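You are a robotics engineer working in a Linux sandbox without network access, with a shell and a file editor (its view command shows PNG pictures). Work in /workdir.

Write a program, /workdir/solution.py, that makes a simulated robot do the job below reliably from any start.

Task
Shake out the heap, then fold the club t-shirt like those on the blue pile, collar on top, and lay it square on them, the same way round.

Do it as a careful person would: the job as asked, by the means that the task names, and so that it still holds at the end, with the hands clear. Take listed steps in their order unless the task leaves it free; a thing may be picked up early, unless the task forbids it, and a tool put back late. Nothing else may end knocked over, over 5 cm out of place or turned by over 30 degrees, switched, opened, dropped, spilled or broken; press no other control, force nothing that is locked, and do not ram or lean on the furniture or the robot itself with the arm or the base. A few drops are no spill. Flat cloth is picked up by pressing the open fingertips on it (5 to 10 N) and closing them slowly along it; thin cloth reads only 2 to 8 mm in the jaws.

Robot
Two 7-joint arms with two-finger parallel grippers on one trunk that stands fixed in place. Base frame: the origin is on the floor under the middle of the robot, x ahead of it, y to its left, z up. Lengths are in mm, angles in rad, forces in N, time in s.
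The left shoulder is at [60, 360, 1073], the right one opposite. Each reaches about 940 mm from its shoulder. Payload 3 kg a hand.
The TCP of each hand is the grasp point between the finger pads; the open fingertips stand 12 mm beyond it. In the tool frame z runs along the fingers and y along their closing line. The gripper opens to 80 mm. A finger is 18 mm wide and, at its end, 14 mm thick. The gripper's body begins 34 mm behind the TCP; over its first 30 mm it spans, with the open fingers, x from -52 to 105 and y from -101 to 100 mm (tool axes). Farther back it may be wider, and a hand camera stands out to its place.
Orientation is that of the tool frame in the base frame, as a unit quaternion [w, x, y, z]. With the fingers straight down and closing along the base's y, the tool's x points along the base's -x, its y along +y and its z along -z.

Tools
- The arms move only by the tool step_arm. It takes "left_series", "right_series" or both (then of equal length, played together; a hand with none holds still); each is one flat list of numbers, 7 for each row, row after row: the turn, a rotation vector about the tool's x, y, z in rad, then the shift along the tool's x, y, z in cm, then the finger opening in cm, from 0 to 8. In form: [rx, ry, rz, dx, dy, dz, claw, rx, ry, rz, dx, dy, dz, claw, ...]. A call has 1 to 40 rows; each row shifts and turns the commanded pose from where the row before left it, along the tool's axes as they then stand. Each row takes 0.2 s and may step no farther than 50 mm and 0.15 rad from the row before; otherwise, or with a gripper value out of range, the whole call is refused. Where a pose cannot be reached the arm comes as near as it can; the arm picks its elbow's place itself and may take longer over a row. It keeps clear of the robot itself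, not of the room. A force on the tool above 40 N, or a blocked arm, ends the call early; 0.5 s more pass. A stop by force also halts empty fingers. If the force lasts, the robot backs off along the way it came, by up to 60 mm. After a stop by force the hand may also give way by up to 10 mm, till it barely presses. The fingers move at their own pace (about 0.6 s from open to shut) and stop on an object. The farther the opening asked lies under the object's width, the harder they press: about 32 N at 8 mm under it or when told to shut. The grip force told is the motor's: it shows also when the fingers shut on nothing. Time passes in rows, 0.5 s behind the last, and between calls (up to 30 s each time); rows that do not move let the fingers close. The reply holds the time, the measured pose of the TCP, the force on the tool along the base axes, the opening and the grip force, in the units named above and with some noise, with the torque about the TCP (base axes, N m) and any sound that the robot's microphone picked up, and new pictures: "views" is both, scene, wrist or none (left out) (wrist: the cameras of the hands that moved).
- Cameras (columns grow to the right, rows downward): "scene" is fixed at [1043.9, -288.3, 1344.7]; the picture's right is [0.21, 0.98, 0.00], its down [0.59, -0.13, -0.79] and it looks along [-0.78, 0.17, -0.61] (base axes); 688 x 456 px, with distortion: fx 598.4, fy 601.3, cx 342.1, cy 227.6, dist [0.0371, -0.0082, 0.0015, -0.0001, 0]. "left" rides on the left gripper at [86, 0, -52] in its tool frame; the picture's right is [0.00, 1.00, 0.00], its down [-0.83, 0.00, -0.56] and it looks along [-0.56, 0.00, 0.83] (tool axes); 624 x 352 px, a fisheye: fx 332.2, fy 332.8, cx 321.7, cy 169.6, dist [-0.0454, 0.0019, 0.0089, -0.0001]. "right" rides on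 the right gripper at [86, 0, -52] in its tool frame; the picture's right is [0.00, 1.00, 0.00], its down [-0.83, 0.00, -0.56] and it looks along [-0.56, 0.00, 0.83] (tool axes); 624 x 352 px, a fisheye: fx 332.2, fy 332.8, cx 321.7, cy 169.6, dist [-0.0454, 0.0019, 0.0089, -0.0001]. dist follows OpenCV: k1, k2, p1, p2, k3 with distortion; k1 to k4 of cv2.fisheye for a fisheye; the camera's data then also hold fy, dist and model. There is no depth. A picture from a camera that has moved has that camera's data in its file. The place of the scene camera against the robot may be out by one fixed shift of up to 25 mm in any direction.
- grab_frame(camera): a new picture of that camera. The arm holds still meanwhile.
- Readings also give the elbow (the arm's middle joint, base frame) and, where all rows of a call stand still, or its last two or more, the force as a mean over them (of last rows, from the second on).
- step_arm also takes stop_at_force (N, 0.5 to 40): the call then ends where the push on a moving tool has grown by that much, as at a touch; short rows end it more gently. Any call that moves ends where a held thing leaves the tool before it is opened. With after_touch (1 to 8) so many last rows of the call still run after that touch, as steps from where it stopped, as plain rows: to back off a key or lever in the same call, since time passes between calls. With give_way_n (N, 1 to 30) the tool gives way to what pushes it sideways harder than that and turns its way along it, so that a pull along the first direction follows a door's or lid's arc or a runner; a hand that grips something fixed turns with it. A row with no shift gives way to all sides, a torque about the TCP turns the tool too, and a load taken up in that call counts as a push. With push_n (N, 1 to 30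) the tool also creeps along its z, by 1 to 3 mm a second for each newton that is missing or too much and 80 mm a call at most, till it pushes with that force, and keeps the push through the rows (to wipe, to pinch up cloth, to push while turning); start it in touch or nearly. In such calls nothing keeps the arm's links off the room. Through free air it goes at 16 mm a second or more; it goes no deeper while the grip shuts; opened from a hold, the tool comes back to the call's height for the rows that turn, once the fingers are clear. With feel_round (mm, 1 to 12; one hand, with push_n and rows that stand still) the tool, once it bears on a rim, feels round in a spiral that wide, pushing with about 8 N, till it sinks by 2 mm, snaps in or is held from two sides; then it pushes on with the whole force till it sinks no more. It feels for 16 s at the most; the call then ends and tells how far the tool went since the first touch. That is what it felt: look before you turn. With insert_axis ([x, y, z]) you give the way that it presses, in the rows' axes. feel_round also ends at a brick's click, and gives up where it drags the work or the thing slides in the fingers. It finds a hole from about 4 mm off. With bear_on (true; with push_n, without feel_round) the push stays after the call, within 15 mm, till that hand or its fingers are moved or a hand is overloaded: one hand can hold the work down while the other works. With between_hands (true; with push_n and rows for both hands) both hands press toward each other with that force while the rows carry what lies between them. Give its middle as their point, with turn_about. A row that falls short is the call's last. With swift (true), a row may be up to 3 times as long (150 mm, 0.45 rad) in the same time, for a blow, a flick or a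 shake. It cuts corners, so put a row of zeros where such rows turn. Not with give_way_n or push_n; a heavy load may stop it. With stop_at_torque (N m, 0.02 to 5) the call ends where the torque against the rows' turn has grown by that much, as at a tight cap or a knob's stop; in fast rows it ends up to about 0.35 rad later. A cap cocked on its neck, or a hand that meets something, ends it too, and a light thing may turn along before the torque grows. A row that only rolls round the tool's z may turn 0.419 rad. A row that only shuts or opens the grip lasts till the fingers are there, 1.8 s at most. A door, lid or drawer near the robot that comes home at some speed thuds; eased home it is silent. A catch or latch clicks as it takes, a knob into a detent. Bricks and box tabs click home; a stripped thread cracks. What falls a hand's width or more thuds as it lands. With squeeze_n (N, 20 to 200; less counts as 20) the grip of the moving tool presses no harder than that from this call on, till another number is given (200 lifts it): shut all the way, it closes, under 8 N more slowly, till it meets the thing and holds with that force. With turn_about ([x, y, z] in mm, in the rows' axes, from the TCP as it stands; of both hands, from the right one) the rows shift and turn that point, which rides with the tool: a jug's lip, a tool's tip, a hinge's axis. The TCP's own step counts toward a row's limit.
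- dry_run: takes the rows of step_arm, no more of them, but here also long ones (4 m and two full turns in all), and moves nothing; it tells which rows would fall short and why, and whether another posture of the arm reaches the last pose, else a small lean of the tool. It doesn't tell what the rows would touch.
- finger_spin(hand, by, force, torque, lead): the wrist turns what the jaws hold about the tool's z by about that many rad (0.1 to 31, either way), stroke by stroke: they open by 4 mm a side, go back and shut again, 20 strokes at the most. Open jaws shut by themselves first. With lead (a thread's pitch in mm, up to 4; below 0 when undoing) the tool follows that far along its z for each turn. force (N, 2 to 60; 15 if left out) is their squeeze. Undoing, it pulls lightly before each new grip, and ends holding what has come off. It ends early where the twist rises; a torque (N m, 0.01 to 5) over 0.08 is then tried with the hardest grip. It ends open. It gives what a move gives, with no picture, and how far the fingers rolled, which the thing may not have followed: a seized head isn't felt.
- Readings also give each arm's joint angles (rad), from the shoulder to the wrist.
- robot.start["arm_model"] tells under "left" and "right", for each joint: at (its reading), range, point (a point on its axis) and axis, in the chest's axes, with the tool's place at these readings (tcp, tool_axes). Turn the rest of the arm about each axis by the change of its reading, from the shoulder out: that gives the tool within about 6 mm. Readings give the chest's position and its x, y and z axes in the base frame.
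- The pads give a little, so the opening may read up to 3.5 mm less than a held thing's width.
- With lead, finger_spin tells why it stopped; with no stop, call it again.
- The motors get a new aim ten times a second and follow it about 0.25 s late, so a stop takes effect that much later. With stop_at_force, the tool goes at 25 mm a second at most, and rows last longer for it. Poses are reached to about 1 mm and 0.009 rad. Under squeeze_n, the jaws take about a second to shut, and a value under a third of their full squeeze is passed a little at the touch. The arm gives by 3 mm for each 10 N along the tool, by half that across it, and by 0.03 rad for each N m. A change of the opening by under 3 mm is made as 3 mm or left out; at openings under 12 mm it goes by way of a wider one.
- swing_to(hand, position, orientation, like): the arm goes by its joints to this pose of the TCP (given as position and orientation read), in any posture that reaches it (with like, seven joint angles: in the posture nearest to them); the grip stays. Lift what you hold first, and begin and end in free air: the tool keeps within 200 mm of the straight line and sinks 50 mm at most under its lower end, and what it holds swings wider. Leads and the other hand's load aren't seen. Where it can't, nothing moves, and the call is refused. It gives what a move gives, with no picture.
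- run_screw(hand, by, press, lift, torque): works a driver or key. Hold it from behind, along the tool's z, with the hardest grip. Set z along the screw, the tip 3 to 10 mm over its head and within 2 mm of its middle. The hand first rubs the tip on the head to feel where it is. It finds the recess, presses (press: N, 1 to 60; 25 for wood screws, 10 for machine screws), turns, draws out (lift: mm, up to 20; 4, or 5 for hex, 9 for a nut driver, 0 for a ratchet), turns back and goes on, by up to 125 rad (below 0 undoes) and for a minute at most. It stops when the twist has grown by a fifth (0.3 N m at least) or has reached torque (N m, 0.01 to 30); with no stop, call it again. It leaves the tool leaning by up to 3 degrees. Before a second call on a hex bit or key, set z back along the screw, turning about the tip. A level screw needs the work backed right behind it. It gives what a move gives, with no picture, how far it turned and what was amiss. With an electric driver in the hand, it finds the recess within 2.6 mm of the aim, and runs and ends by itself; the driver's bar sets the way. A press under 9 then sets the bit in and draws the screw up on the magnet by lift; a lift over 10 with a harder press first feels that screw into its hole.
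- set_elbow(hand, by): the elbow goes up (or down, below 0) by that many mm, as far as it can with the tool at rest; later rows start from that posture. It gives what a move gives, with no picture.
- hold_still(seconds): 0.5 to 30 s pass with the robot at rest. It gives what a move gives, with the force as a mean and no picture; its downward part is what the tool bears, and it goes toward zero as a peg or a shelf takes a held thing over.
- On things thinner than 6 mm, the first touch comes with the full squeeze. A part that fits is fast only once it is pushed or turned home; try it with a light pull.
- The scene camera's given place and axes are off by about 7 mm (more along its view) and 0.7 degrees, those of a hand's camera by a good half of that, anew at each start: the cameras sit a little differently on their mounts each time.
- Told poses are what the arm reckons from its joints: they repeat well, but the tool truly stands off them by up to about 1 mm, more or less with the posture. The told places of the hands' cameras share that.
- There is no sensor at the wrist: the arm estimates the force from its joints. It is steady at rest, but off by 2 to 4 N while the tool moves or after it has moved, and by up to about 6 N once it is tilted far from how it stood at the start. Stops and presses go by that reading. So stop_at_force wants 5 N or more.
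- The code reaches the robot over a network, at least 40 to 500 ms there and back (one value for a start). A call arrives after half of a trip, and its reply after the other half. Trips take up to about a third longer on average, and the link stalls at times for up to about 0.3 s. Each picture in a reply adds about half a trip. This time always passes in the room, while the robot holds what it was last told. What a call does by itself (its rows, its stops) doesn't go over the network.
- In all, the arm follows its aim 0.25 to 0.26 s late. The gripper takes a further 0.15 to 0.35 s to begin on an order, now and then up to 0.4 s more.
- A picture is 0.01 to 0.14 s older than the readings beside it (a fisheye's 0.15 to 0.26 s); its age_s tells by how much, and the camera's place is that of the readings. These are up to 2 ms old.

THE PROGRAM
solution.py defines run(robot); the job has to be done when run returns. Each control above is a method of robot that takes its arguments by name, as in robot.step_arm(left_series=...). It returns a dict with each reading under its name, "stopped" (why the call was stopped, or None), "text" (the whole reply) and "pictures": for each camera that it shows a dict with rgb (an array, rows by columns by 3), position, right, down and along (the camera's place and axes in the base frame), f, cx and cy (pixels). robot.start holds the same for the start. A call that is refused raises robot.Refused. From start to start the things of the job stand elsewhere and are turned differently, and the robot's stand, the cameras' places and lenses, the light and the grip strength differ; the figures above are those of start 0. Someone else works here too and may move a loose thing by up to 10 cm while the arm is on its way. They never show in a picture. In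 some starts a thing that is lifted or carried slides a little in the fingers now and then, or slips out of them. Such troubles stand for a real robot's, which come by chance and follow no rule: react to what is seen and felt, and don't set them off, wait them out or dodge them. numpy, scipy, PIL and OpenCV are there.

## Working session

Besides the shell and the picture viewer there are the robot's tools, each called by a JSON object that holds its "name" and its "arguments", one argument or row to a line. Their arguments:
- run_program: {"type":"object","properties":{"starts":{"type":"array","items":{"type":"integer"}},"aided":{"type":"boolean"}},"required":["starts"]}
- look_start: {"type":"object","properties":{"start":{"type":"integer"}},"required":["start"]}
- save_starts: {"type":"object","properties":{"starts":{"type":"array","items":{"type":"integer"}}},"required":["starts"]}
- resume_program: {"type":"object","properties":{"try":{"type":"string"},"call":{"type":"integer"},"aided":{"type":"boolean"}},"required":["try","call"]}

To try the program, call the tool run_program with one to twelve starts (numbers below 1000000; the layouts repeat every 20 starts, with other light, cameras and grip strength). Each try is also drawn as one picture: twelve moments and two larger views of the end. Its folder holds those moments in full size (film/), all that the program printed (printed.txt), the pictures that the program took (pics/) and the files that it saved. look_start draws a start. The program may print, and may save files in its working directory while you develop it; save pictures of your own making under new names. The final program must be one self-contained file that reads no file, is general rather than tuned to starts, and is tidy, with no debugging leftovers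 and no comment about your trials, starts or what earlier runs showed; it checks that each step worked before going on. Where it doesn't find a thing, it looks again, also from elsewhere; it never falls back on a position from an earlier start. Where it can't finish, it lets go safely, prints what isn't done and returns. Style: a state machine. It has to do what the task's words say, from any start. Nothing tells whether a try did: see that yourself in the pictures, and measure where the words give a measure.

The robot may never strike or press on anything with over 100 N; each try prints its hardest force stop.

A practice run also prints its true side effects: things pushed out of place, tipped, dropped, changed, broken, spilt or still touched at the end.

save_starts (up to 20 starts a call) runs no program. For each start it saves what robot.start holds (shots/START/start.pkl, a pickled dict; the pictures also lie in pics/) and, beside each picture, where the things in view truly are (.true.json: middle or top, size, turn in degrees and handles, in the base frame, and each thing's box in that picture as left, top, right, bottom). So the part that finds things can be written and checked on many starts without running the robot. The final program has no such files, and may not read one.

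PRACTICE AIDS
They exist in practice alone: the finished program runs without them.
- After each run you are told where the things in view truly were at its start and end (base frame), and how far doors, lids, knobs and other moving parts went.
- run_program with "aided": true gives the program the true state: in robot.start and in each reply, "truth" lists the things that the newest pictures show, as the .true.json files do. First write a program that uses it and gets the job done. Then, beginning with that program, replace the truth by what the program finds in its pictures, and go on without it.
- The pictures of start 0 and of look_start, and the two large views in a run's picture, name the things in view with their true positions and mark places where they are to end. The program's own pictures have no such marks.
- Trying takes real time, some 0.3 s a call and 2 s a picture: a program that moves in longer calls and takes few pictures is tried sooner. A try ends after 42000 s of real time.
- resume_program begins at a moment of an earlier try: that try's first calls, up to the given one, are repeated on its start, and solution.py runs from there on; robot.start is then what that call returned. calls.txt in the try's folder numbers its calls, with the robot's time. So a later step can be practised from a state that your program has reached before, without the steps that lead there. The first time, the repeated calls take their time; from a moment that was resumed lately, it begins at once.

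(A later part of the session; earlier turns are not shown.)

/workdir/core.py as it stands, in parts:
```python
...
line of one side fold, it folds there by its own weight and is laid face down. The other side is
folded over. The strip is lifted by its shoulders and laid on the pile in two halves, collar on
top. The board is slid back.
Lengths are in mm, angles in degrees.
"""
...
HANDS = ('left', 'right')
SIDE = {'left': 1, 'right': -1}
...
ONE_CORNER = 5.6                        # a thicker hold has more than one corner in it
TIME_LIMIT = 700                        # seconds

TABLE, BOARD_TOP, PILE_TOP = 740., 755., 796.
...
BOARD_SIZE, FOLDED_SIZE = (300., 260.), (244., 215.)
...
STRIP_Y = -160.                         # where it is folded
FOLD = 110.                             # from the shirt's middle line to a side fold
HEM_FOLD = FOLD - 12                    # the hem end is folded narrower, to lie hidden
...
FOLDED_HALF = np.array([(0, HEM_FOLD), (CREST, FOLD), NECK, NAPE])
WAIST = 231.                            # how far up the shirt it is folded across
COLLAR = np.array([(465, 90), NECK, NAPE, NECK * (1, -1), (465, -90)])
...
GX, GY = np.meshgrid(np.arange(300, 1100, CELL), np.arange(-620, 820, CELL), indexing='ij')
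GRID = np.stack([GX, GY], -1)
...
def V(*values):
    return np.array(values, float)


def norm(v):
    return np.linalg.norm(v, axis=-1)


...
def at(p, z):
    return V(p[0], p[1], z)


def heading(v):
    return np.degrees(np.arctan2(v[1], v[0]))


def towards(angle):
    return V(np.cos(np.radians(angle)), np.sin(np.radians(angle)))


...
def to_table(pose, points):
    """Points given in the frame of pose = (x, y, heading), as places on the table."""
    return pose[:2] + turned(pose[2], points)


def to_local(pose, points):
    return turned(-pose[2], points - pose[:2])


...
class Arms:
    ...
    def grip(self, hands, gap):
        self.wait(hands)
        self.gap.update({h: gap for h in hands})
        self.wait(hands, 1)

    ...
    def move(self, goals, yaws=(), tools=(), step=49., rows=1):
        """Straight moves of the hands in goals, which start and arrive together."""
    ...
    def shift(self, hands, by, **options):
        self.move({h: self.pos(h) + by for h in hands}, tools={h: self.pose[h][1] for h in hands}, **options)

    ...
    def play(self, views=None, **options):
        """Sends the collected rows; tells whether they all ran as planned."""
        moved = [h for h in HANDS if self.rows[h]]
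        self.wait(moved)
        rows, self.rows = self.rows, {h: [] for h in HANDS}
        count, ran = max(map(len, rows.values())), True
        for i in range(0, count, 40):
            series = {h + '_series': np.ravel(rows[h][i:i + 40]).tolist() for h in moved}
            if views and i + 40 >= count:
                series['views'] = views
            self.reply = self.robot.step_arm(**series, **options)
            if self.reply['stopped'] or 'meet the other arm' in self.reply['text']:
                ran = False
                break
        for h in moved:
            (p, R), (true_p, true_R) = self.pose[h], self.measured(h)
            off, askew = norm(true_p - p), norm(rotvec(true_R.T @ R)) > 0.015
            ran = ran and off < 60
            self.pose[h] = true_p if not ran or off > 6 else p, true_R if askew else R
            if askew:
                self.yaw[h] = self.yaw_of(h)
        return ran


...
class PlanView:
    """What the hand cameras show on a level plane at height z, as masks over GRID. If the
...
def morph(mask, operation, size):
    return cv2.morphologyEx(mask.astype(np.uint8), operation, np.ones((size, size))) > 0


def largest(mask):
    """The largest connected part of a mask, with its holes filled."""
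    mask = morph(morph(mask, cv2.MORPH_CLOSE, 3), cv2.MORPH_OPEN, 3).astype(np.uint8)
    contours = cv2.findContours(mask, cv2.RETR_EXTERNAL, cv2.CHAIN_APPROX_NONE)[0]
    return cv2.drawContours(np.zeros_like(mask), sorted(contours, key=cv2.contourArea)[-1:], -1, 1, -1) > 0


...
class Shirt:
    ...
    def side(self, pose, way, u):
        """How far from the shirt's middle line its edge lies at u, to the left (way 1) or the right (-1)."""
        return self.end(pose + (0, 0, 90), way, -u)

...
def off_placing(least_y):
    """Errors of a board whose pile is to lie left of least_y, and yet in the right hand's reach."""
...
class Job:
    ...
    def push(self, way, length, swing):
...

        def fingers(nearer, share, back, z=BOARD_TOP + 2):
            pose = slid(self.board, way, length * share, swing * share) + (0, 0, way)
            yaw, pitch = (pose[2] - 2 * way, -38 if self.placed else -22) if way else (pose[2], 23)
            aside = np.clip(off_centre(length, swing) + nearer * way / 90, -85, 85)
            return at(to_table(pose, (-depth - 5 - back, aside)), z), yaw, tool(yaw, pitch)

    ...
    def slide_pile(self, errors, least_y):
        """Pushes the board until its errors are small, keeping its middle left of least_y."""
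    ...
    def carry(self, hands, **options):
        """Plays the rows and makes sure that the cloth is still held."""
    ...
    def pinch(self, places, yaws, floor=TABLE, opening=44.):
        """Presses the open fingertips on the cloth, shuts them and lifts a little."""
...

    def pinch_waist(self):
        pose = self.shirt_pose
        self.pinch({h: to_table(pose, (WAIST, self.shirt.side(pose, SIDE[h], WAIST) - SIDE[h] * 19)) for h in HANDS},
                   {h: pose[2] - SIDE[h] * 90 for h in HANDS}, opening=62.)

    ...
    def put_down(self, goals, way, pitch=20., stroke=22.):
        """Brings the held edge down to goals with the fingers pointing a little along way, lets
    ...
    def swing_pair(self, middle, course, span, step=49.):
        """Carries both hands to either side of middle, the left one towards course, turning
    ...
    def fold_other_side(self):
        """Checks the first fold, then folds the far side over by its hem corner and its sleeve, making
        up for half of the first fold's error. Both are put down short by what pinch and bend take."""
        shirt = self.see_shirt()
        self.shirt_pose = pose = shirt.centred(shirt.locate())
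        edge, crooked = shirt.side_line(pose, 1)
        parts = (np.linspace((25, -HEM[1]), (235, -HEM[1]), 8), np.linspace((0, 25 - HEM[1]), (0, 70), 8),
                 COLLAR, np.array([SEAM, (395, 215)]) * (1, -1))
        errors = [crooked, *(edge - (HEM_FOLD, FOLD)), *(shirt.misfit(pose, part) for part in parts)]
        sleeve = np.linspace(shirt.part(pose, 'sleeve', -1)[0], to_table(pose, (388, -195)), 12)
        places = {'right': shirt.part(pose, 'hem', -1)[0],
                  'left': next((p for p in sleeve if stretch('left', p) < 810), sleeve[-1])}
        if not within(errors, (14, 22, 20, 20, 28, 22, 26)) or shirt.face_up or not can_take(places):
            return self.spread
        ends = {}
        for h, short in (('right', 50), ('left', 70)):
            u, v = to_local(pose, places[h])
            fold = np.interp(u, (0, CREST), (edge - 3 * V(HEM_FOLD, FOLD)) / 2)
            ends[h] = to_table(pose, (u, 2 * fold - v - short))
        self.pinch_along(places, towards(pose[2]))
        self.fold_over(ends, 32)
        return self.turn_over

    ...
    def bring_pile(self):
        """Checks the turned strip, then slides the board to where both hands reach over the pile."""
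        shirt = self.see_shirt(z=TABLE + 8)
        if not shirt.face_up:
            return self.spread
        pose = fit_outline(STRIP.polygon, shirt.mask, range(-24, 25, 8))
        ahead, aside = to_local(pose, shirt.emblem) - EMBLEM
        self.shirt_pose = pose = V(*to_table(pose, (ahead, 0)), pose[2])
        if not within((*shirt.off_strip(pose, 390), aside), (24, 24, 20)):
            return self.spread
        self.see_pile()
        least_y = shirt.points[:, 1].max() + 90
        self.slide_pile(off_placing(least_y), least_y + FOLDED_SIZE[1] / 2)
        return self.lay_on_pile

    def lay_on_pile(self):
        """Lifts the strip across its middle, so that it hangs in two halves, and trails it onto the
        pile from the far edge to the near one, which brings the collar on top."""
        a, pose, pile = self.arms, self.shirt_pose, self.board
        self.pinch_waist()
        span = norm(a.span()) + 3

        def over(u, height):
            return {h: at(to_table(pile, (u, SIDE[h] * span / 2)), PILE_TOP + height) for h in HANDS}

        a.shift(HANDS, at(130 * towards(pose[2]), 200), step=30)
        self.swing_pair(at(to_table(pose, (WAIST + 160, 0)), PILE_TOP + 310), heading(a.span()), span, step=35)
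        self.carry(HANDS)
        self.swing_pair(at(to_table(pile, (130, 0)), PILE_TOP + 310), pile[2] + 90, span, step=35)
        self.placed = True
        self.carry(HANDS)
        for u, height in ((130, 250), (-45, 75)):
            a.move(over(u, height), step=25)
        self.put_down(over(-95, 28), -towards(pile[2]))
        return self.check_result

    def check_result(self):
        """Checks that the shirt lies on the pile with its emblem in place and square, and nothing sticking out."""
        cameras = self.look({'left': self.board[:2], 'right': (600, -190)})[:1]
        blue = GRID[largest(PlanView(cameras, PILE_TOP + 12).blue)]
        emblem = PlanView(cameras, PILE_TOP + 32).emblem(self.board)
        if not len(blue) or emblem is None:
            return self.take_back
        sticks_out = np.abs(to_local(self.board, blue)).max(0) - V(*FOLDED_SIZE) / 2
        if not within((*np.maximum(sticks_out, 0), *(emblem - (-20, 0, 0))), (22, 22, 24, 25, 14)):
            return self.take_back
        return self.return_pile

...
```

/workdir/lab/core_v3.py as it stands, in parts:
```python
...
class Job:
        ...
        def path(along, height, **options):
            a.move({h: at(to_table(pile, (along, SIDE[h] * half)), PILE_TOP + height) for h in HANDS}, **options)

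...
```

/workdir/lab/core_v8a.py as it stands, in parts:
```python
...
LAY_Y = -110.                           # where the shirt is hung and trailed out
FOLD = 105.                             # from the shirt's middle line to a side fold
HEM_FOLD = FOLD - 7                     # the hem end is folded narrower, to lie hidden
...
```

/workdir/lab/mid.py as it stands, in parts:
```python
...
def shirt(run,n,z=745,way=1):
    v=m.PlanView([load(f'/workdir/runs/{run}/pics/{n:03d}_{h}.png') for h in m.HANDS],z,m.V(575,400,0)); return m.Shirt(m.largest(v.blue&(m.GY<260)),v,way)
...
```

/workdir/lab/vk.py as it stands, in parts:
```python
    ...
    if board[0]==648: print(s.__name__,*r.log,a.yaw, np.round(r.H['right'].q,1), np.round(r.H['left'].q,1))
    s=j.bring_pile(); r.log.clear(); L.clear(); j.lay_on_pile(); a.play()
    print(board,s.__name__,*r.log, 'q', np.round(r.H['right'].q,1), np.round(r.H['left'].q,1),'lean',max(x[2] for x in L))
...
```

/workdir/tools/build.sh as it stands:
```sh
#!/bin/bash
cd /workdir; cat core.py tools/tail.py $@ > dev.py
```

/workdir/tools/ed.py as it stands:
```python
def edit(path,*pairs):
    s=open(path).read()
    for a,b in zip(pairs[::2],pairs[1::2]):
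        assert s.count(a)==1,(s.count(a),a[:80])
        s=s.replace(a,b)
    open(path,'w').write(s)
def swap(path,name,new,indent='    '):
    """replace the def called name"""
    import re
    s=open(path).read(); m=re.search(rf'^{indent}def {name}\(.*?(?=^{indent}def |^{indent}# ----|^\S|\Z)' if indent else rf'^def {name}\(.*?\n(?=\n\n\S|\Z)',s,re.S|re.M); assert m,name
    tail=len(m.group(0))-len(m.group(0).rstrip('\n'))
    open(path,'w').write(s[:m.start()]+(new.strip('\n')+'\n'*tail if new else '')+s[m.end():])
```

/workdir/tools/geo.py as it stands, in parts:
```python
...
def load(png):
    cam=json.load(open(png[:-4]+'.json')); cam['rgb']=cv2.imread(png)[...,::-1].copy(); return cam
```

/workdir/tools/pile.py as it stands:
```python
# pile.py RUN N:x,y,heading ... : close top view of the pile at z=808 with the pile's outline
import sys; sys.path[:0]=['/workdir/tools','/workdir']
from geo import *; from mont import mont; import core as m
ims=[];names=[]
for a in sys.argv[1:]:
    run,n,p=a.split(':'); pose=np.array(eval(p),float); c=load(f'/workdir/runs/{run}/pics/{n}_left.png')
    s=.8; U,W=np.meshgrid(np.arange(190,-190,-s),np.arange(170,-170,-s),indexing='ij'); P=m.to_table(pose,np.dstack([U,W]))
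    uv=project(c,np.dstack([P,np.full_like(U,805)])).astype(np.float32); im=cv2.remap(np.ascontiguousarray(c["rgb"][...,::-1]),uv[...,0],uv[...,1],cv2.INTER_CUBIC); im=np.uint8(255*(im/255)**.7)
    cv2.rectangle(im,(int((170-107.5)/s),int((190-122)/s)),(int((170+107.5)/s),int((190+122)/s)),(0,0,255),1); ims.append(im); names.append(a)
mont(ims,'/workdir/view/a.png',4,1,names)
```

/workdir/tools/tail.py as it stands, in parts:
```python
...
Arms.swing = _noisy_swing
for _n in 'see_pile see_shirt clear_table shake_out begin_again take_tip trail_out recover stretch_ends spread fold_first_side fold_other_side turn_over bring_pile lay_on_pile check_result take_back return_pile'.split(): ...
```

View /workdir/view/b.png

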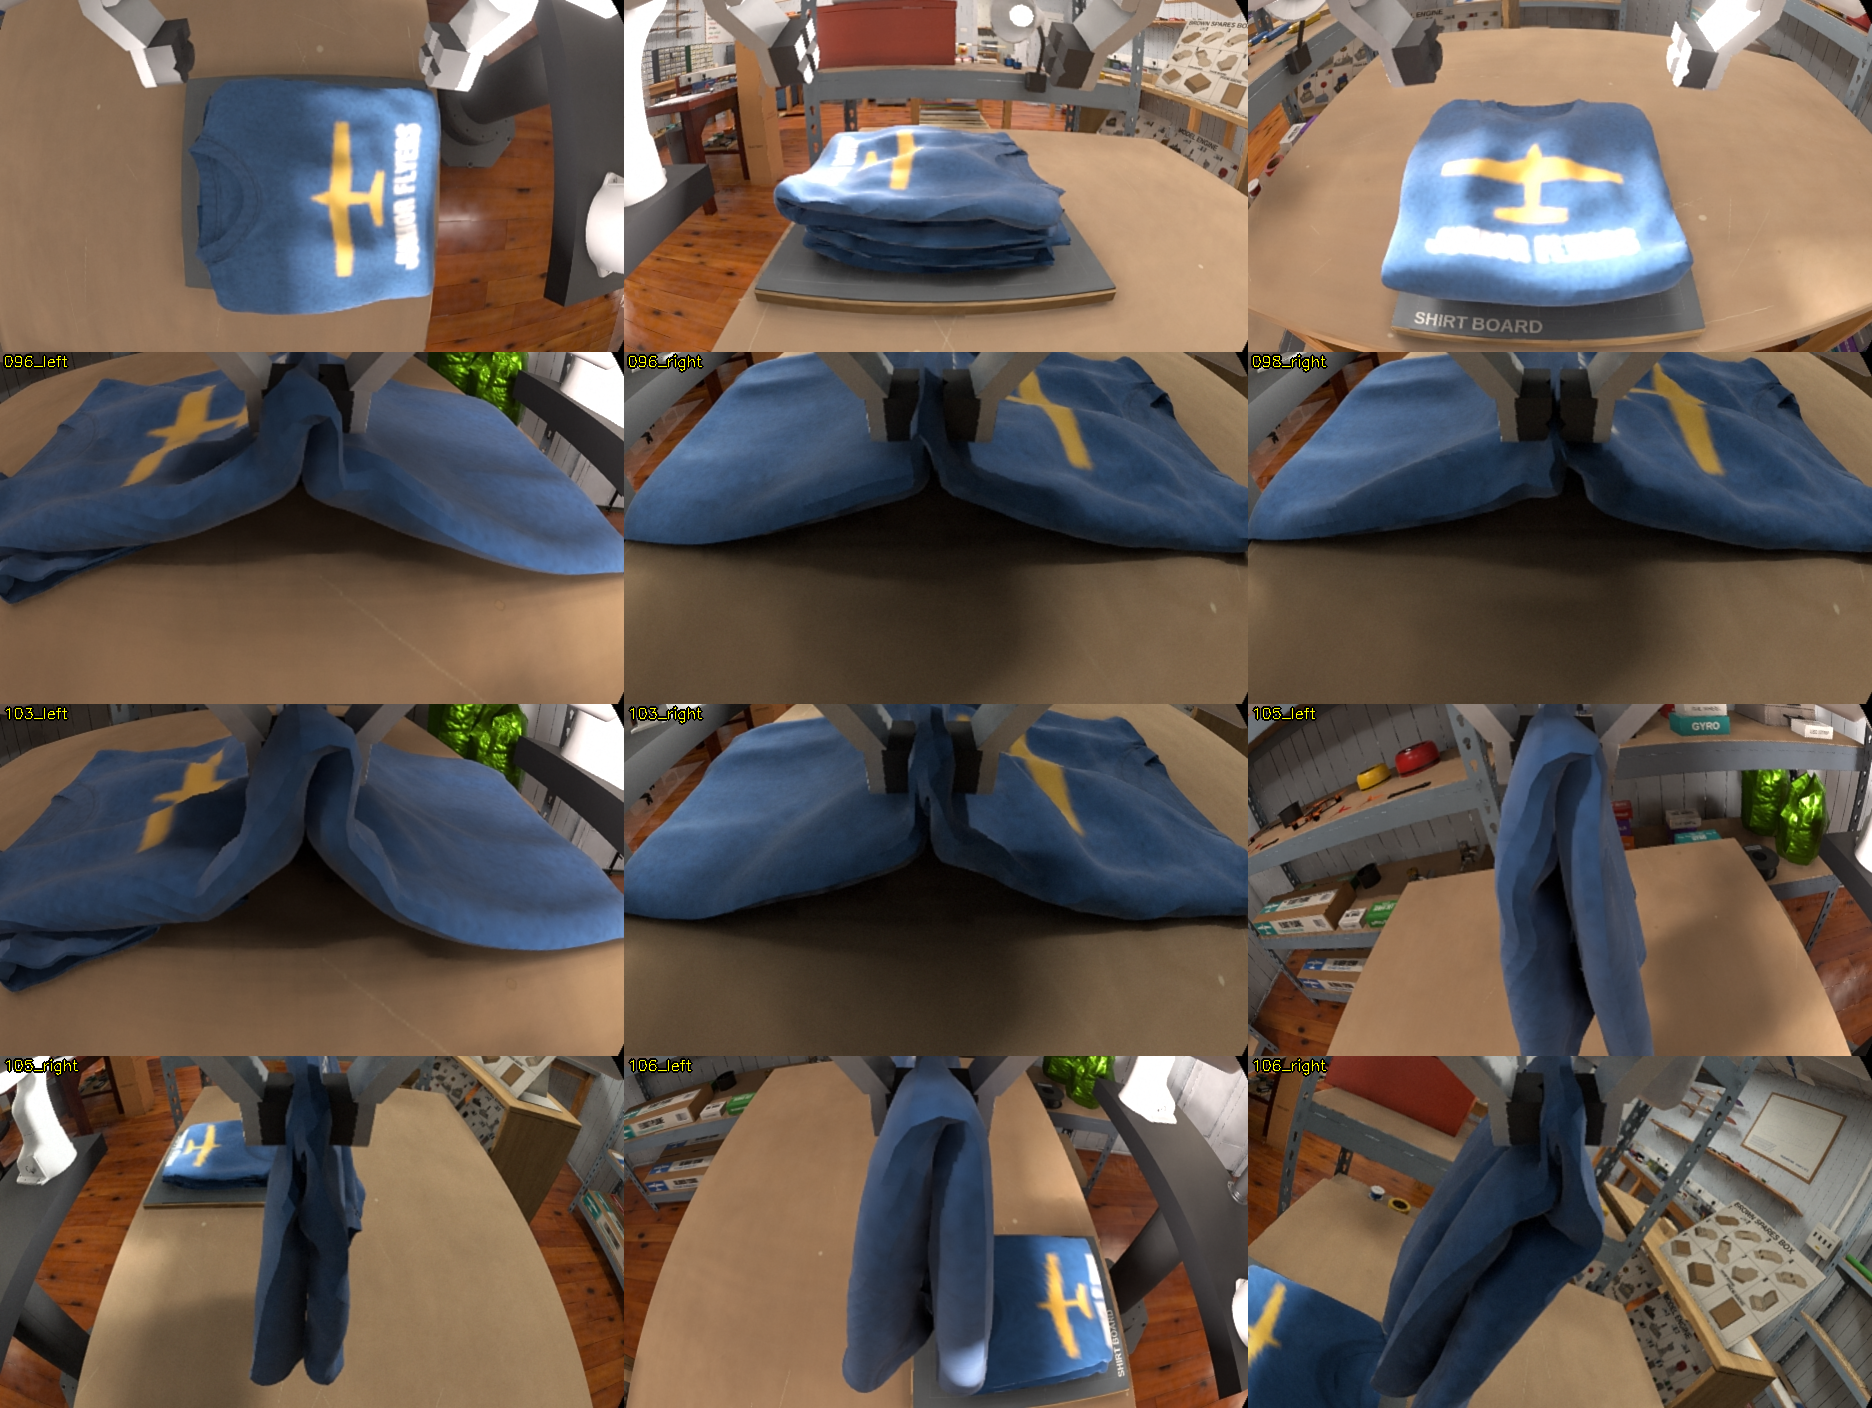

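```bash
cd /workdir; python3 - <<'E'
import sys; sys.path.insert(0,'tools')
from ed import *
swap('core.py','pinch_waist','')
edit('core.py',
"""folded over. The strip is lifted by its shoulders and laid on the pile in two halves, collar on
top. The board is slid back.
""","""folded over, and the strip is turned face up. Lifted across its middle, it hangs in two halves and
is trailed onto the pile, collar on top. The board is slid back.
""",
"WAIST = 231. ","WAIST = 242. ",
"FOLD = 110. ","FOLD = 105. ",
"""TIME_LIMIT = 700 ""","""ALL_LAYERS = 5.2                        # a thinner pinch on the strip has missed the folded-in side
TIME_LIMIT = 700 """,
"(14, 22, 20, 20, 28, 22, 26)","(14, 22, 27, 20, 28, 22, 26)",
"""        least_y = shirt.points[:, 1].max() + 90
        self.slide_pile(off_placing(least_y), least_y + FOLDED_SIZE[1] / 2)
        return self.lay_on_pile
""","""        least_y = shirt.points[:, 1].max() + 100
        self.slide_pile(off_placing(least_y), least_y + FOLDED_SIZE[1] / 2)
        return self.take_strip

    def take_strip(self):
        \"\"\"Pinches both edges of the strip at its middle, anew if a folded-in side is not caught.\"\"\"
        a, pose, opening = self.arms, self.shirt_pose, 62.
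        places = {h: to_table(pose, (WAIST, self.shirt.side(pose, SIDE[h], WAIST) - SIDE[h] * 19)) for h in HANDS}
        for again in range(3):
            if again:
                a.shift(HANDS, (0, 0, -19))
                a.grip(HANDS, opening)
                a.shift(HANDS, (0, 0, 50))
            self.pinch(places, {h: pose[2] - SIDE[h] * 90 for h in HANDS}, opening=opening)
            if min(map(a.thickness, HANDS)) > ALL_LAYERS:
                break
        return self.lay_on_pile
""",
"""            self.pose[h] = true_p if not ran or off > 6 else p, true_R if askew else R
""","""            drifted = off > (2.6 if self.gap[h] else 6)
            self.pose[h] = true_p if drifted or not ran else p, true_R if askew else R
""",
"def fingers(nearer, share, back, z=BOARD_TOP + 2):","def fingers(nearer, share, back, z=BOARD_TOP + (2.5 if self.placed else 4)):",
"""        blue = GRID[largest(PlanView(cameras, PILE_TOP + 12).blue)]
        emblem = PlanView(cameras, PILE_TOP + 32).emblem(self.board)
""","""        around = (GX < 900) & (GY > -400) & (GY < self.board[1] + 250)
        blue = GRID[morph(PlanView(cameras, PILE_TOP + 12).blue & around, cv2.MORPH_OPEN, 5)]
        emblem = PlanView(cameras, PILE_TOP + 28).emblem(self.board)
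""",
"*(emblem - (-20, 0, 0))), (22, 22, 24, 25, 14))","*(emblem - (-32, 0, 0))), (21, 21, 22, 22, 12))")
swap('core.py','lay_on_pile','''
    def lay_on_pile(self):
        """Lifts the strip, so that it hangs in two halves, and trails it onto the pile from the far
        edge to the near one, which brings the collar on top. Over the pile the right hand leans, and
        the cloth hangs a little to the left."""
        a, pose = self.arms, self.shirt_pose
        pile, span = V(*to_table(self.board, (0, -9)), self.board[2]), norm(a.span()) + 3

        def over(u, height):
            return {h: at(to_table(pile, (u, SIDE[h] * span / 2)), PILE_TOP + height) for h in HANDS}

        a.shift(HANDS, at(130 * towards(pose[2]), 200), step=30)
        self.swing_pair(at(to_table(pose, (WAIST + 150, 0)), PILE_TOP + 290), heading(a.span()), span, step=35)
        self.carry(HANDS)
        self.swing_pair(at(to_table(pile, (130, 0)), PILE_TOP + 290), pile[2] + 90, span, step=35)
        self.placed = True
        self.carry(HANDS)
        for u, height in ((130, 238), (-33, 75)):
            a.move(over(u, height), step=25)
        self.put_down(over(-81, 28), -towards(pile[2]))
        return self.check_result
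''')
edit('tools/tail.py',"turn_over bring_pile","turn_over bring_pile take_strip")
edit('tools/tail_aided.py',"turn_over bring_pile","turn_over bring_pile take_strip")
E
sed -i 's/j.lay_on_pile(); a.play()/j.take_strip(); j.lay_on_pile(); a.play()/; s/\[(648,240,-9).*(599,287,0)\]/[(648,260,-9),(605,250,0),(640,270,-16),(566,250,0),(660,260,5)]/' lab/vk.py; python3 lab/vk.py | grep -v '^left\|^right' | cut -c1-250
python3 - <<'E'
import sys; sys.path[:0]=['/workdir/tools','/workdir']
from geo import *; import core as m
from core import *
for run,n,b in (('025_start42','108',(599,289,0)),('024_start42','098',(599,291,0)),('022_start42','087',(599,287,0)),('023_start104','096',(665,299,-5)),('023_start101','106',(583,293,-1)),('023_start101','112',(583,293,-1))):
    c=[load(f'runs/{run}/pics/{n}_left.png')]; b=V(*b)
    around = (GX < 900) & (GY > -400) & (GY < b[1] + 250)
    blue = to_local(b,GRID[morph(PlanView(c, PILE_TOP + 12).blue & around, cv2.MORPH_OPEN, 5)])
    print(run,n,blue.min(0).round(),blue.max(0).round(),PlanView(c, PILE_TOP + 28).emblem(b).round())
E
python3 tools/pile.py 025_start42:108:599,289,0 025_start42:110:598,292,0 024_start42:098:599,291,0 025_start42:092:599,289,0
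```

```text
bring_pile [n32 cl25@23 LOW738] [n14 cl34@13 Y-545] [n13 cl22@10 Y-541] [n22 cl24@21 LOW762] [n5 cl22@1 LOW762] {'left': np.float64(-90.0), 'right': np.float64(90.00000000000001)} [ 0.2  0.8  0.   1.6  0.1  0.4 -1.4] [ 0.5  1.  -0.1  1.2  0.3  0.5 -1
(648, 260, -9) take_strip [n20 cl23@18 LOW757] [n16 cl23@1 LOW757] [n16 cl23@1 LOW757] [n12 cl21@9] [n10 cl21@6] [n16 cl22@12] [n5 cl23@0] q [ 0.5  0.7  0.3  1.6  0.5  0.9 -1. ] [ 0.1  0.2 -0.1  2.1 -0.   1.1 -1.7] lean 36.0
(605, 250, 0) take_strip [n20 cl23@18 LOW757] [n16 cl23@1 LOW757] [n16 cl23@1 LOW757] [n12 cl21@9] [n10 cl22@6] [n16 cl22@4] [n5 cl24@0] q [ 0.5  0.6  0.3  1.7  0.5  0.9 -1.2] [ 0.1  0.1 -0.   2.3  0.1  1.1 -1.6] lean 31.0
(640, 270, -16) take_strip [n20 cl23@18 LOW757] [n16 cl23@1 LOW757] [n16 cl23@1 LOW757] [n12 cl21@9] [n10 cl22@4] [n16 cl21@7] [n5 cl23@2] q [ 0.6  0.7  0.3  1.6  0.5  0.7 -0.9] [ 0.1  0.2 -0.1  2.1 -0.1  1.1 -1.8] lean 31.0
(566, 250, 0) take_strip [n20 cl23@18 LOW757] [n16 cl23@1 LOW757] [n16 cl23@1 LOW757] [n12 cl21@9] [n10 cl22@7] [n16 cl22@4] [n5 cl24@0] q [ 0.6  0.5  0.3  1.8  0.5  0.9 -1.2] [ 0.1 -0.  -0.   2.5  0.1  1.  -1.6] lean 30.0
(660, 260, 5) take_strip [n20 cl23@18 LOW757] [n16 cl23@1 LOW757] [n16 cl23@1 LOW757] [n12 cl21@9] [n12 cl21@5] [n16 cl22@9] [n5 cl22@2] q [ 0.5  0.8  0.2  1.4  0.3  1.1 -1.2] [ 0.   0.2 -0.   2.2  0.1  1.1 -1.5] lean 62.0
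025_start42 108 [-195. -687.] [113. 133.] [-30.  18.   0.]
024_start42 098 [-197. -689.] [123. 139.] [-4.  5. -4.]
022_start42 087 [-195. -685.] [119. 119.] [-11. -19.   3.]
023_start104 096 [-181. -715.] [130. 108.] [-13.  -5.  12.]
023_start101 106 [-171. -694.] [117. 100.] [-19. -12.   2.]Traceback (most recent call last):
  File "<stdin>", line 8, in <module>
AttributeError: 'NoneType' object has no attribute 'round'
```

View /workdir/view/a.png

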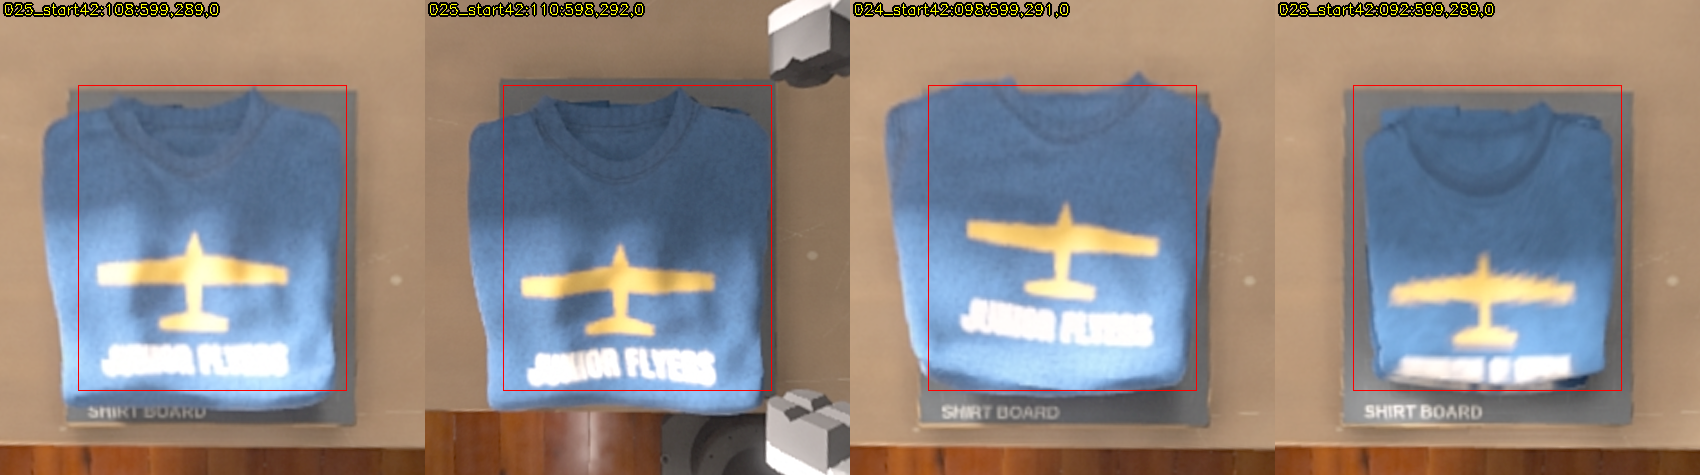

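```bash
cd /workdir; wc -l core.py; ls runs | tail -8
```

```text
1250 core.py
021_start42
021_start46
022_start42
023_start101
023_start104
024_start42
025_start42
exp006.py
```

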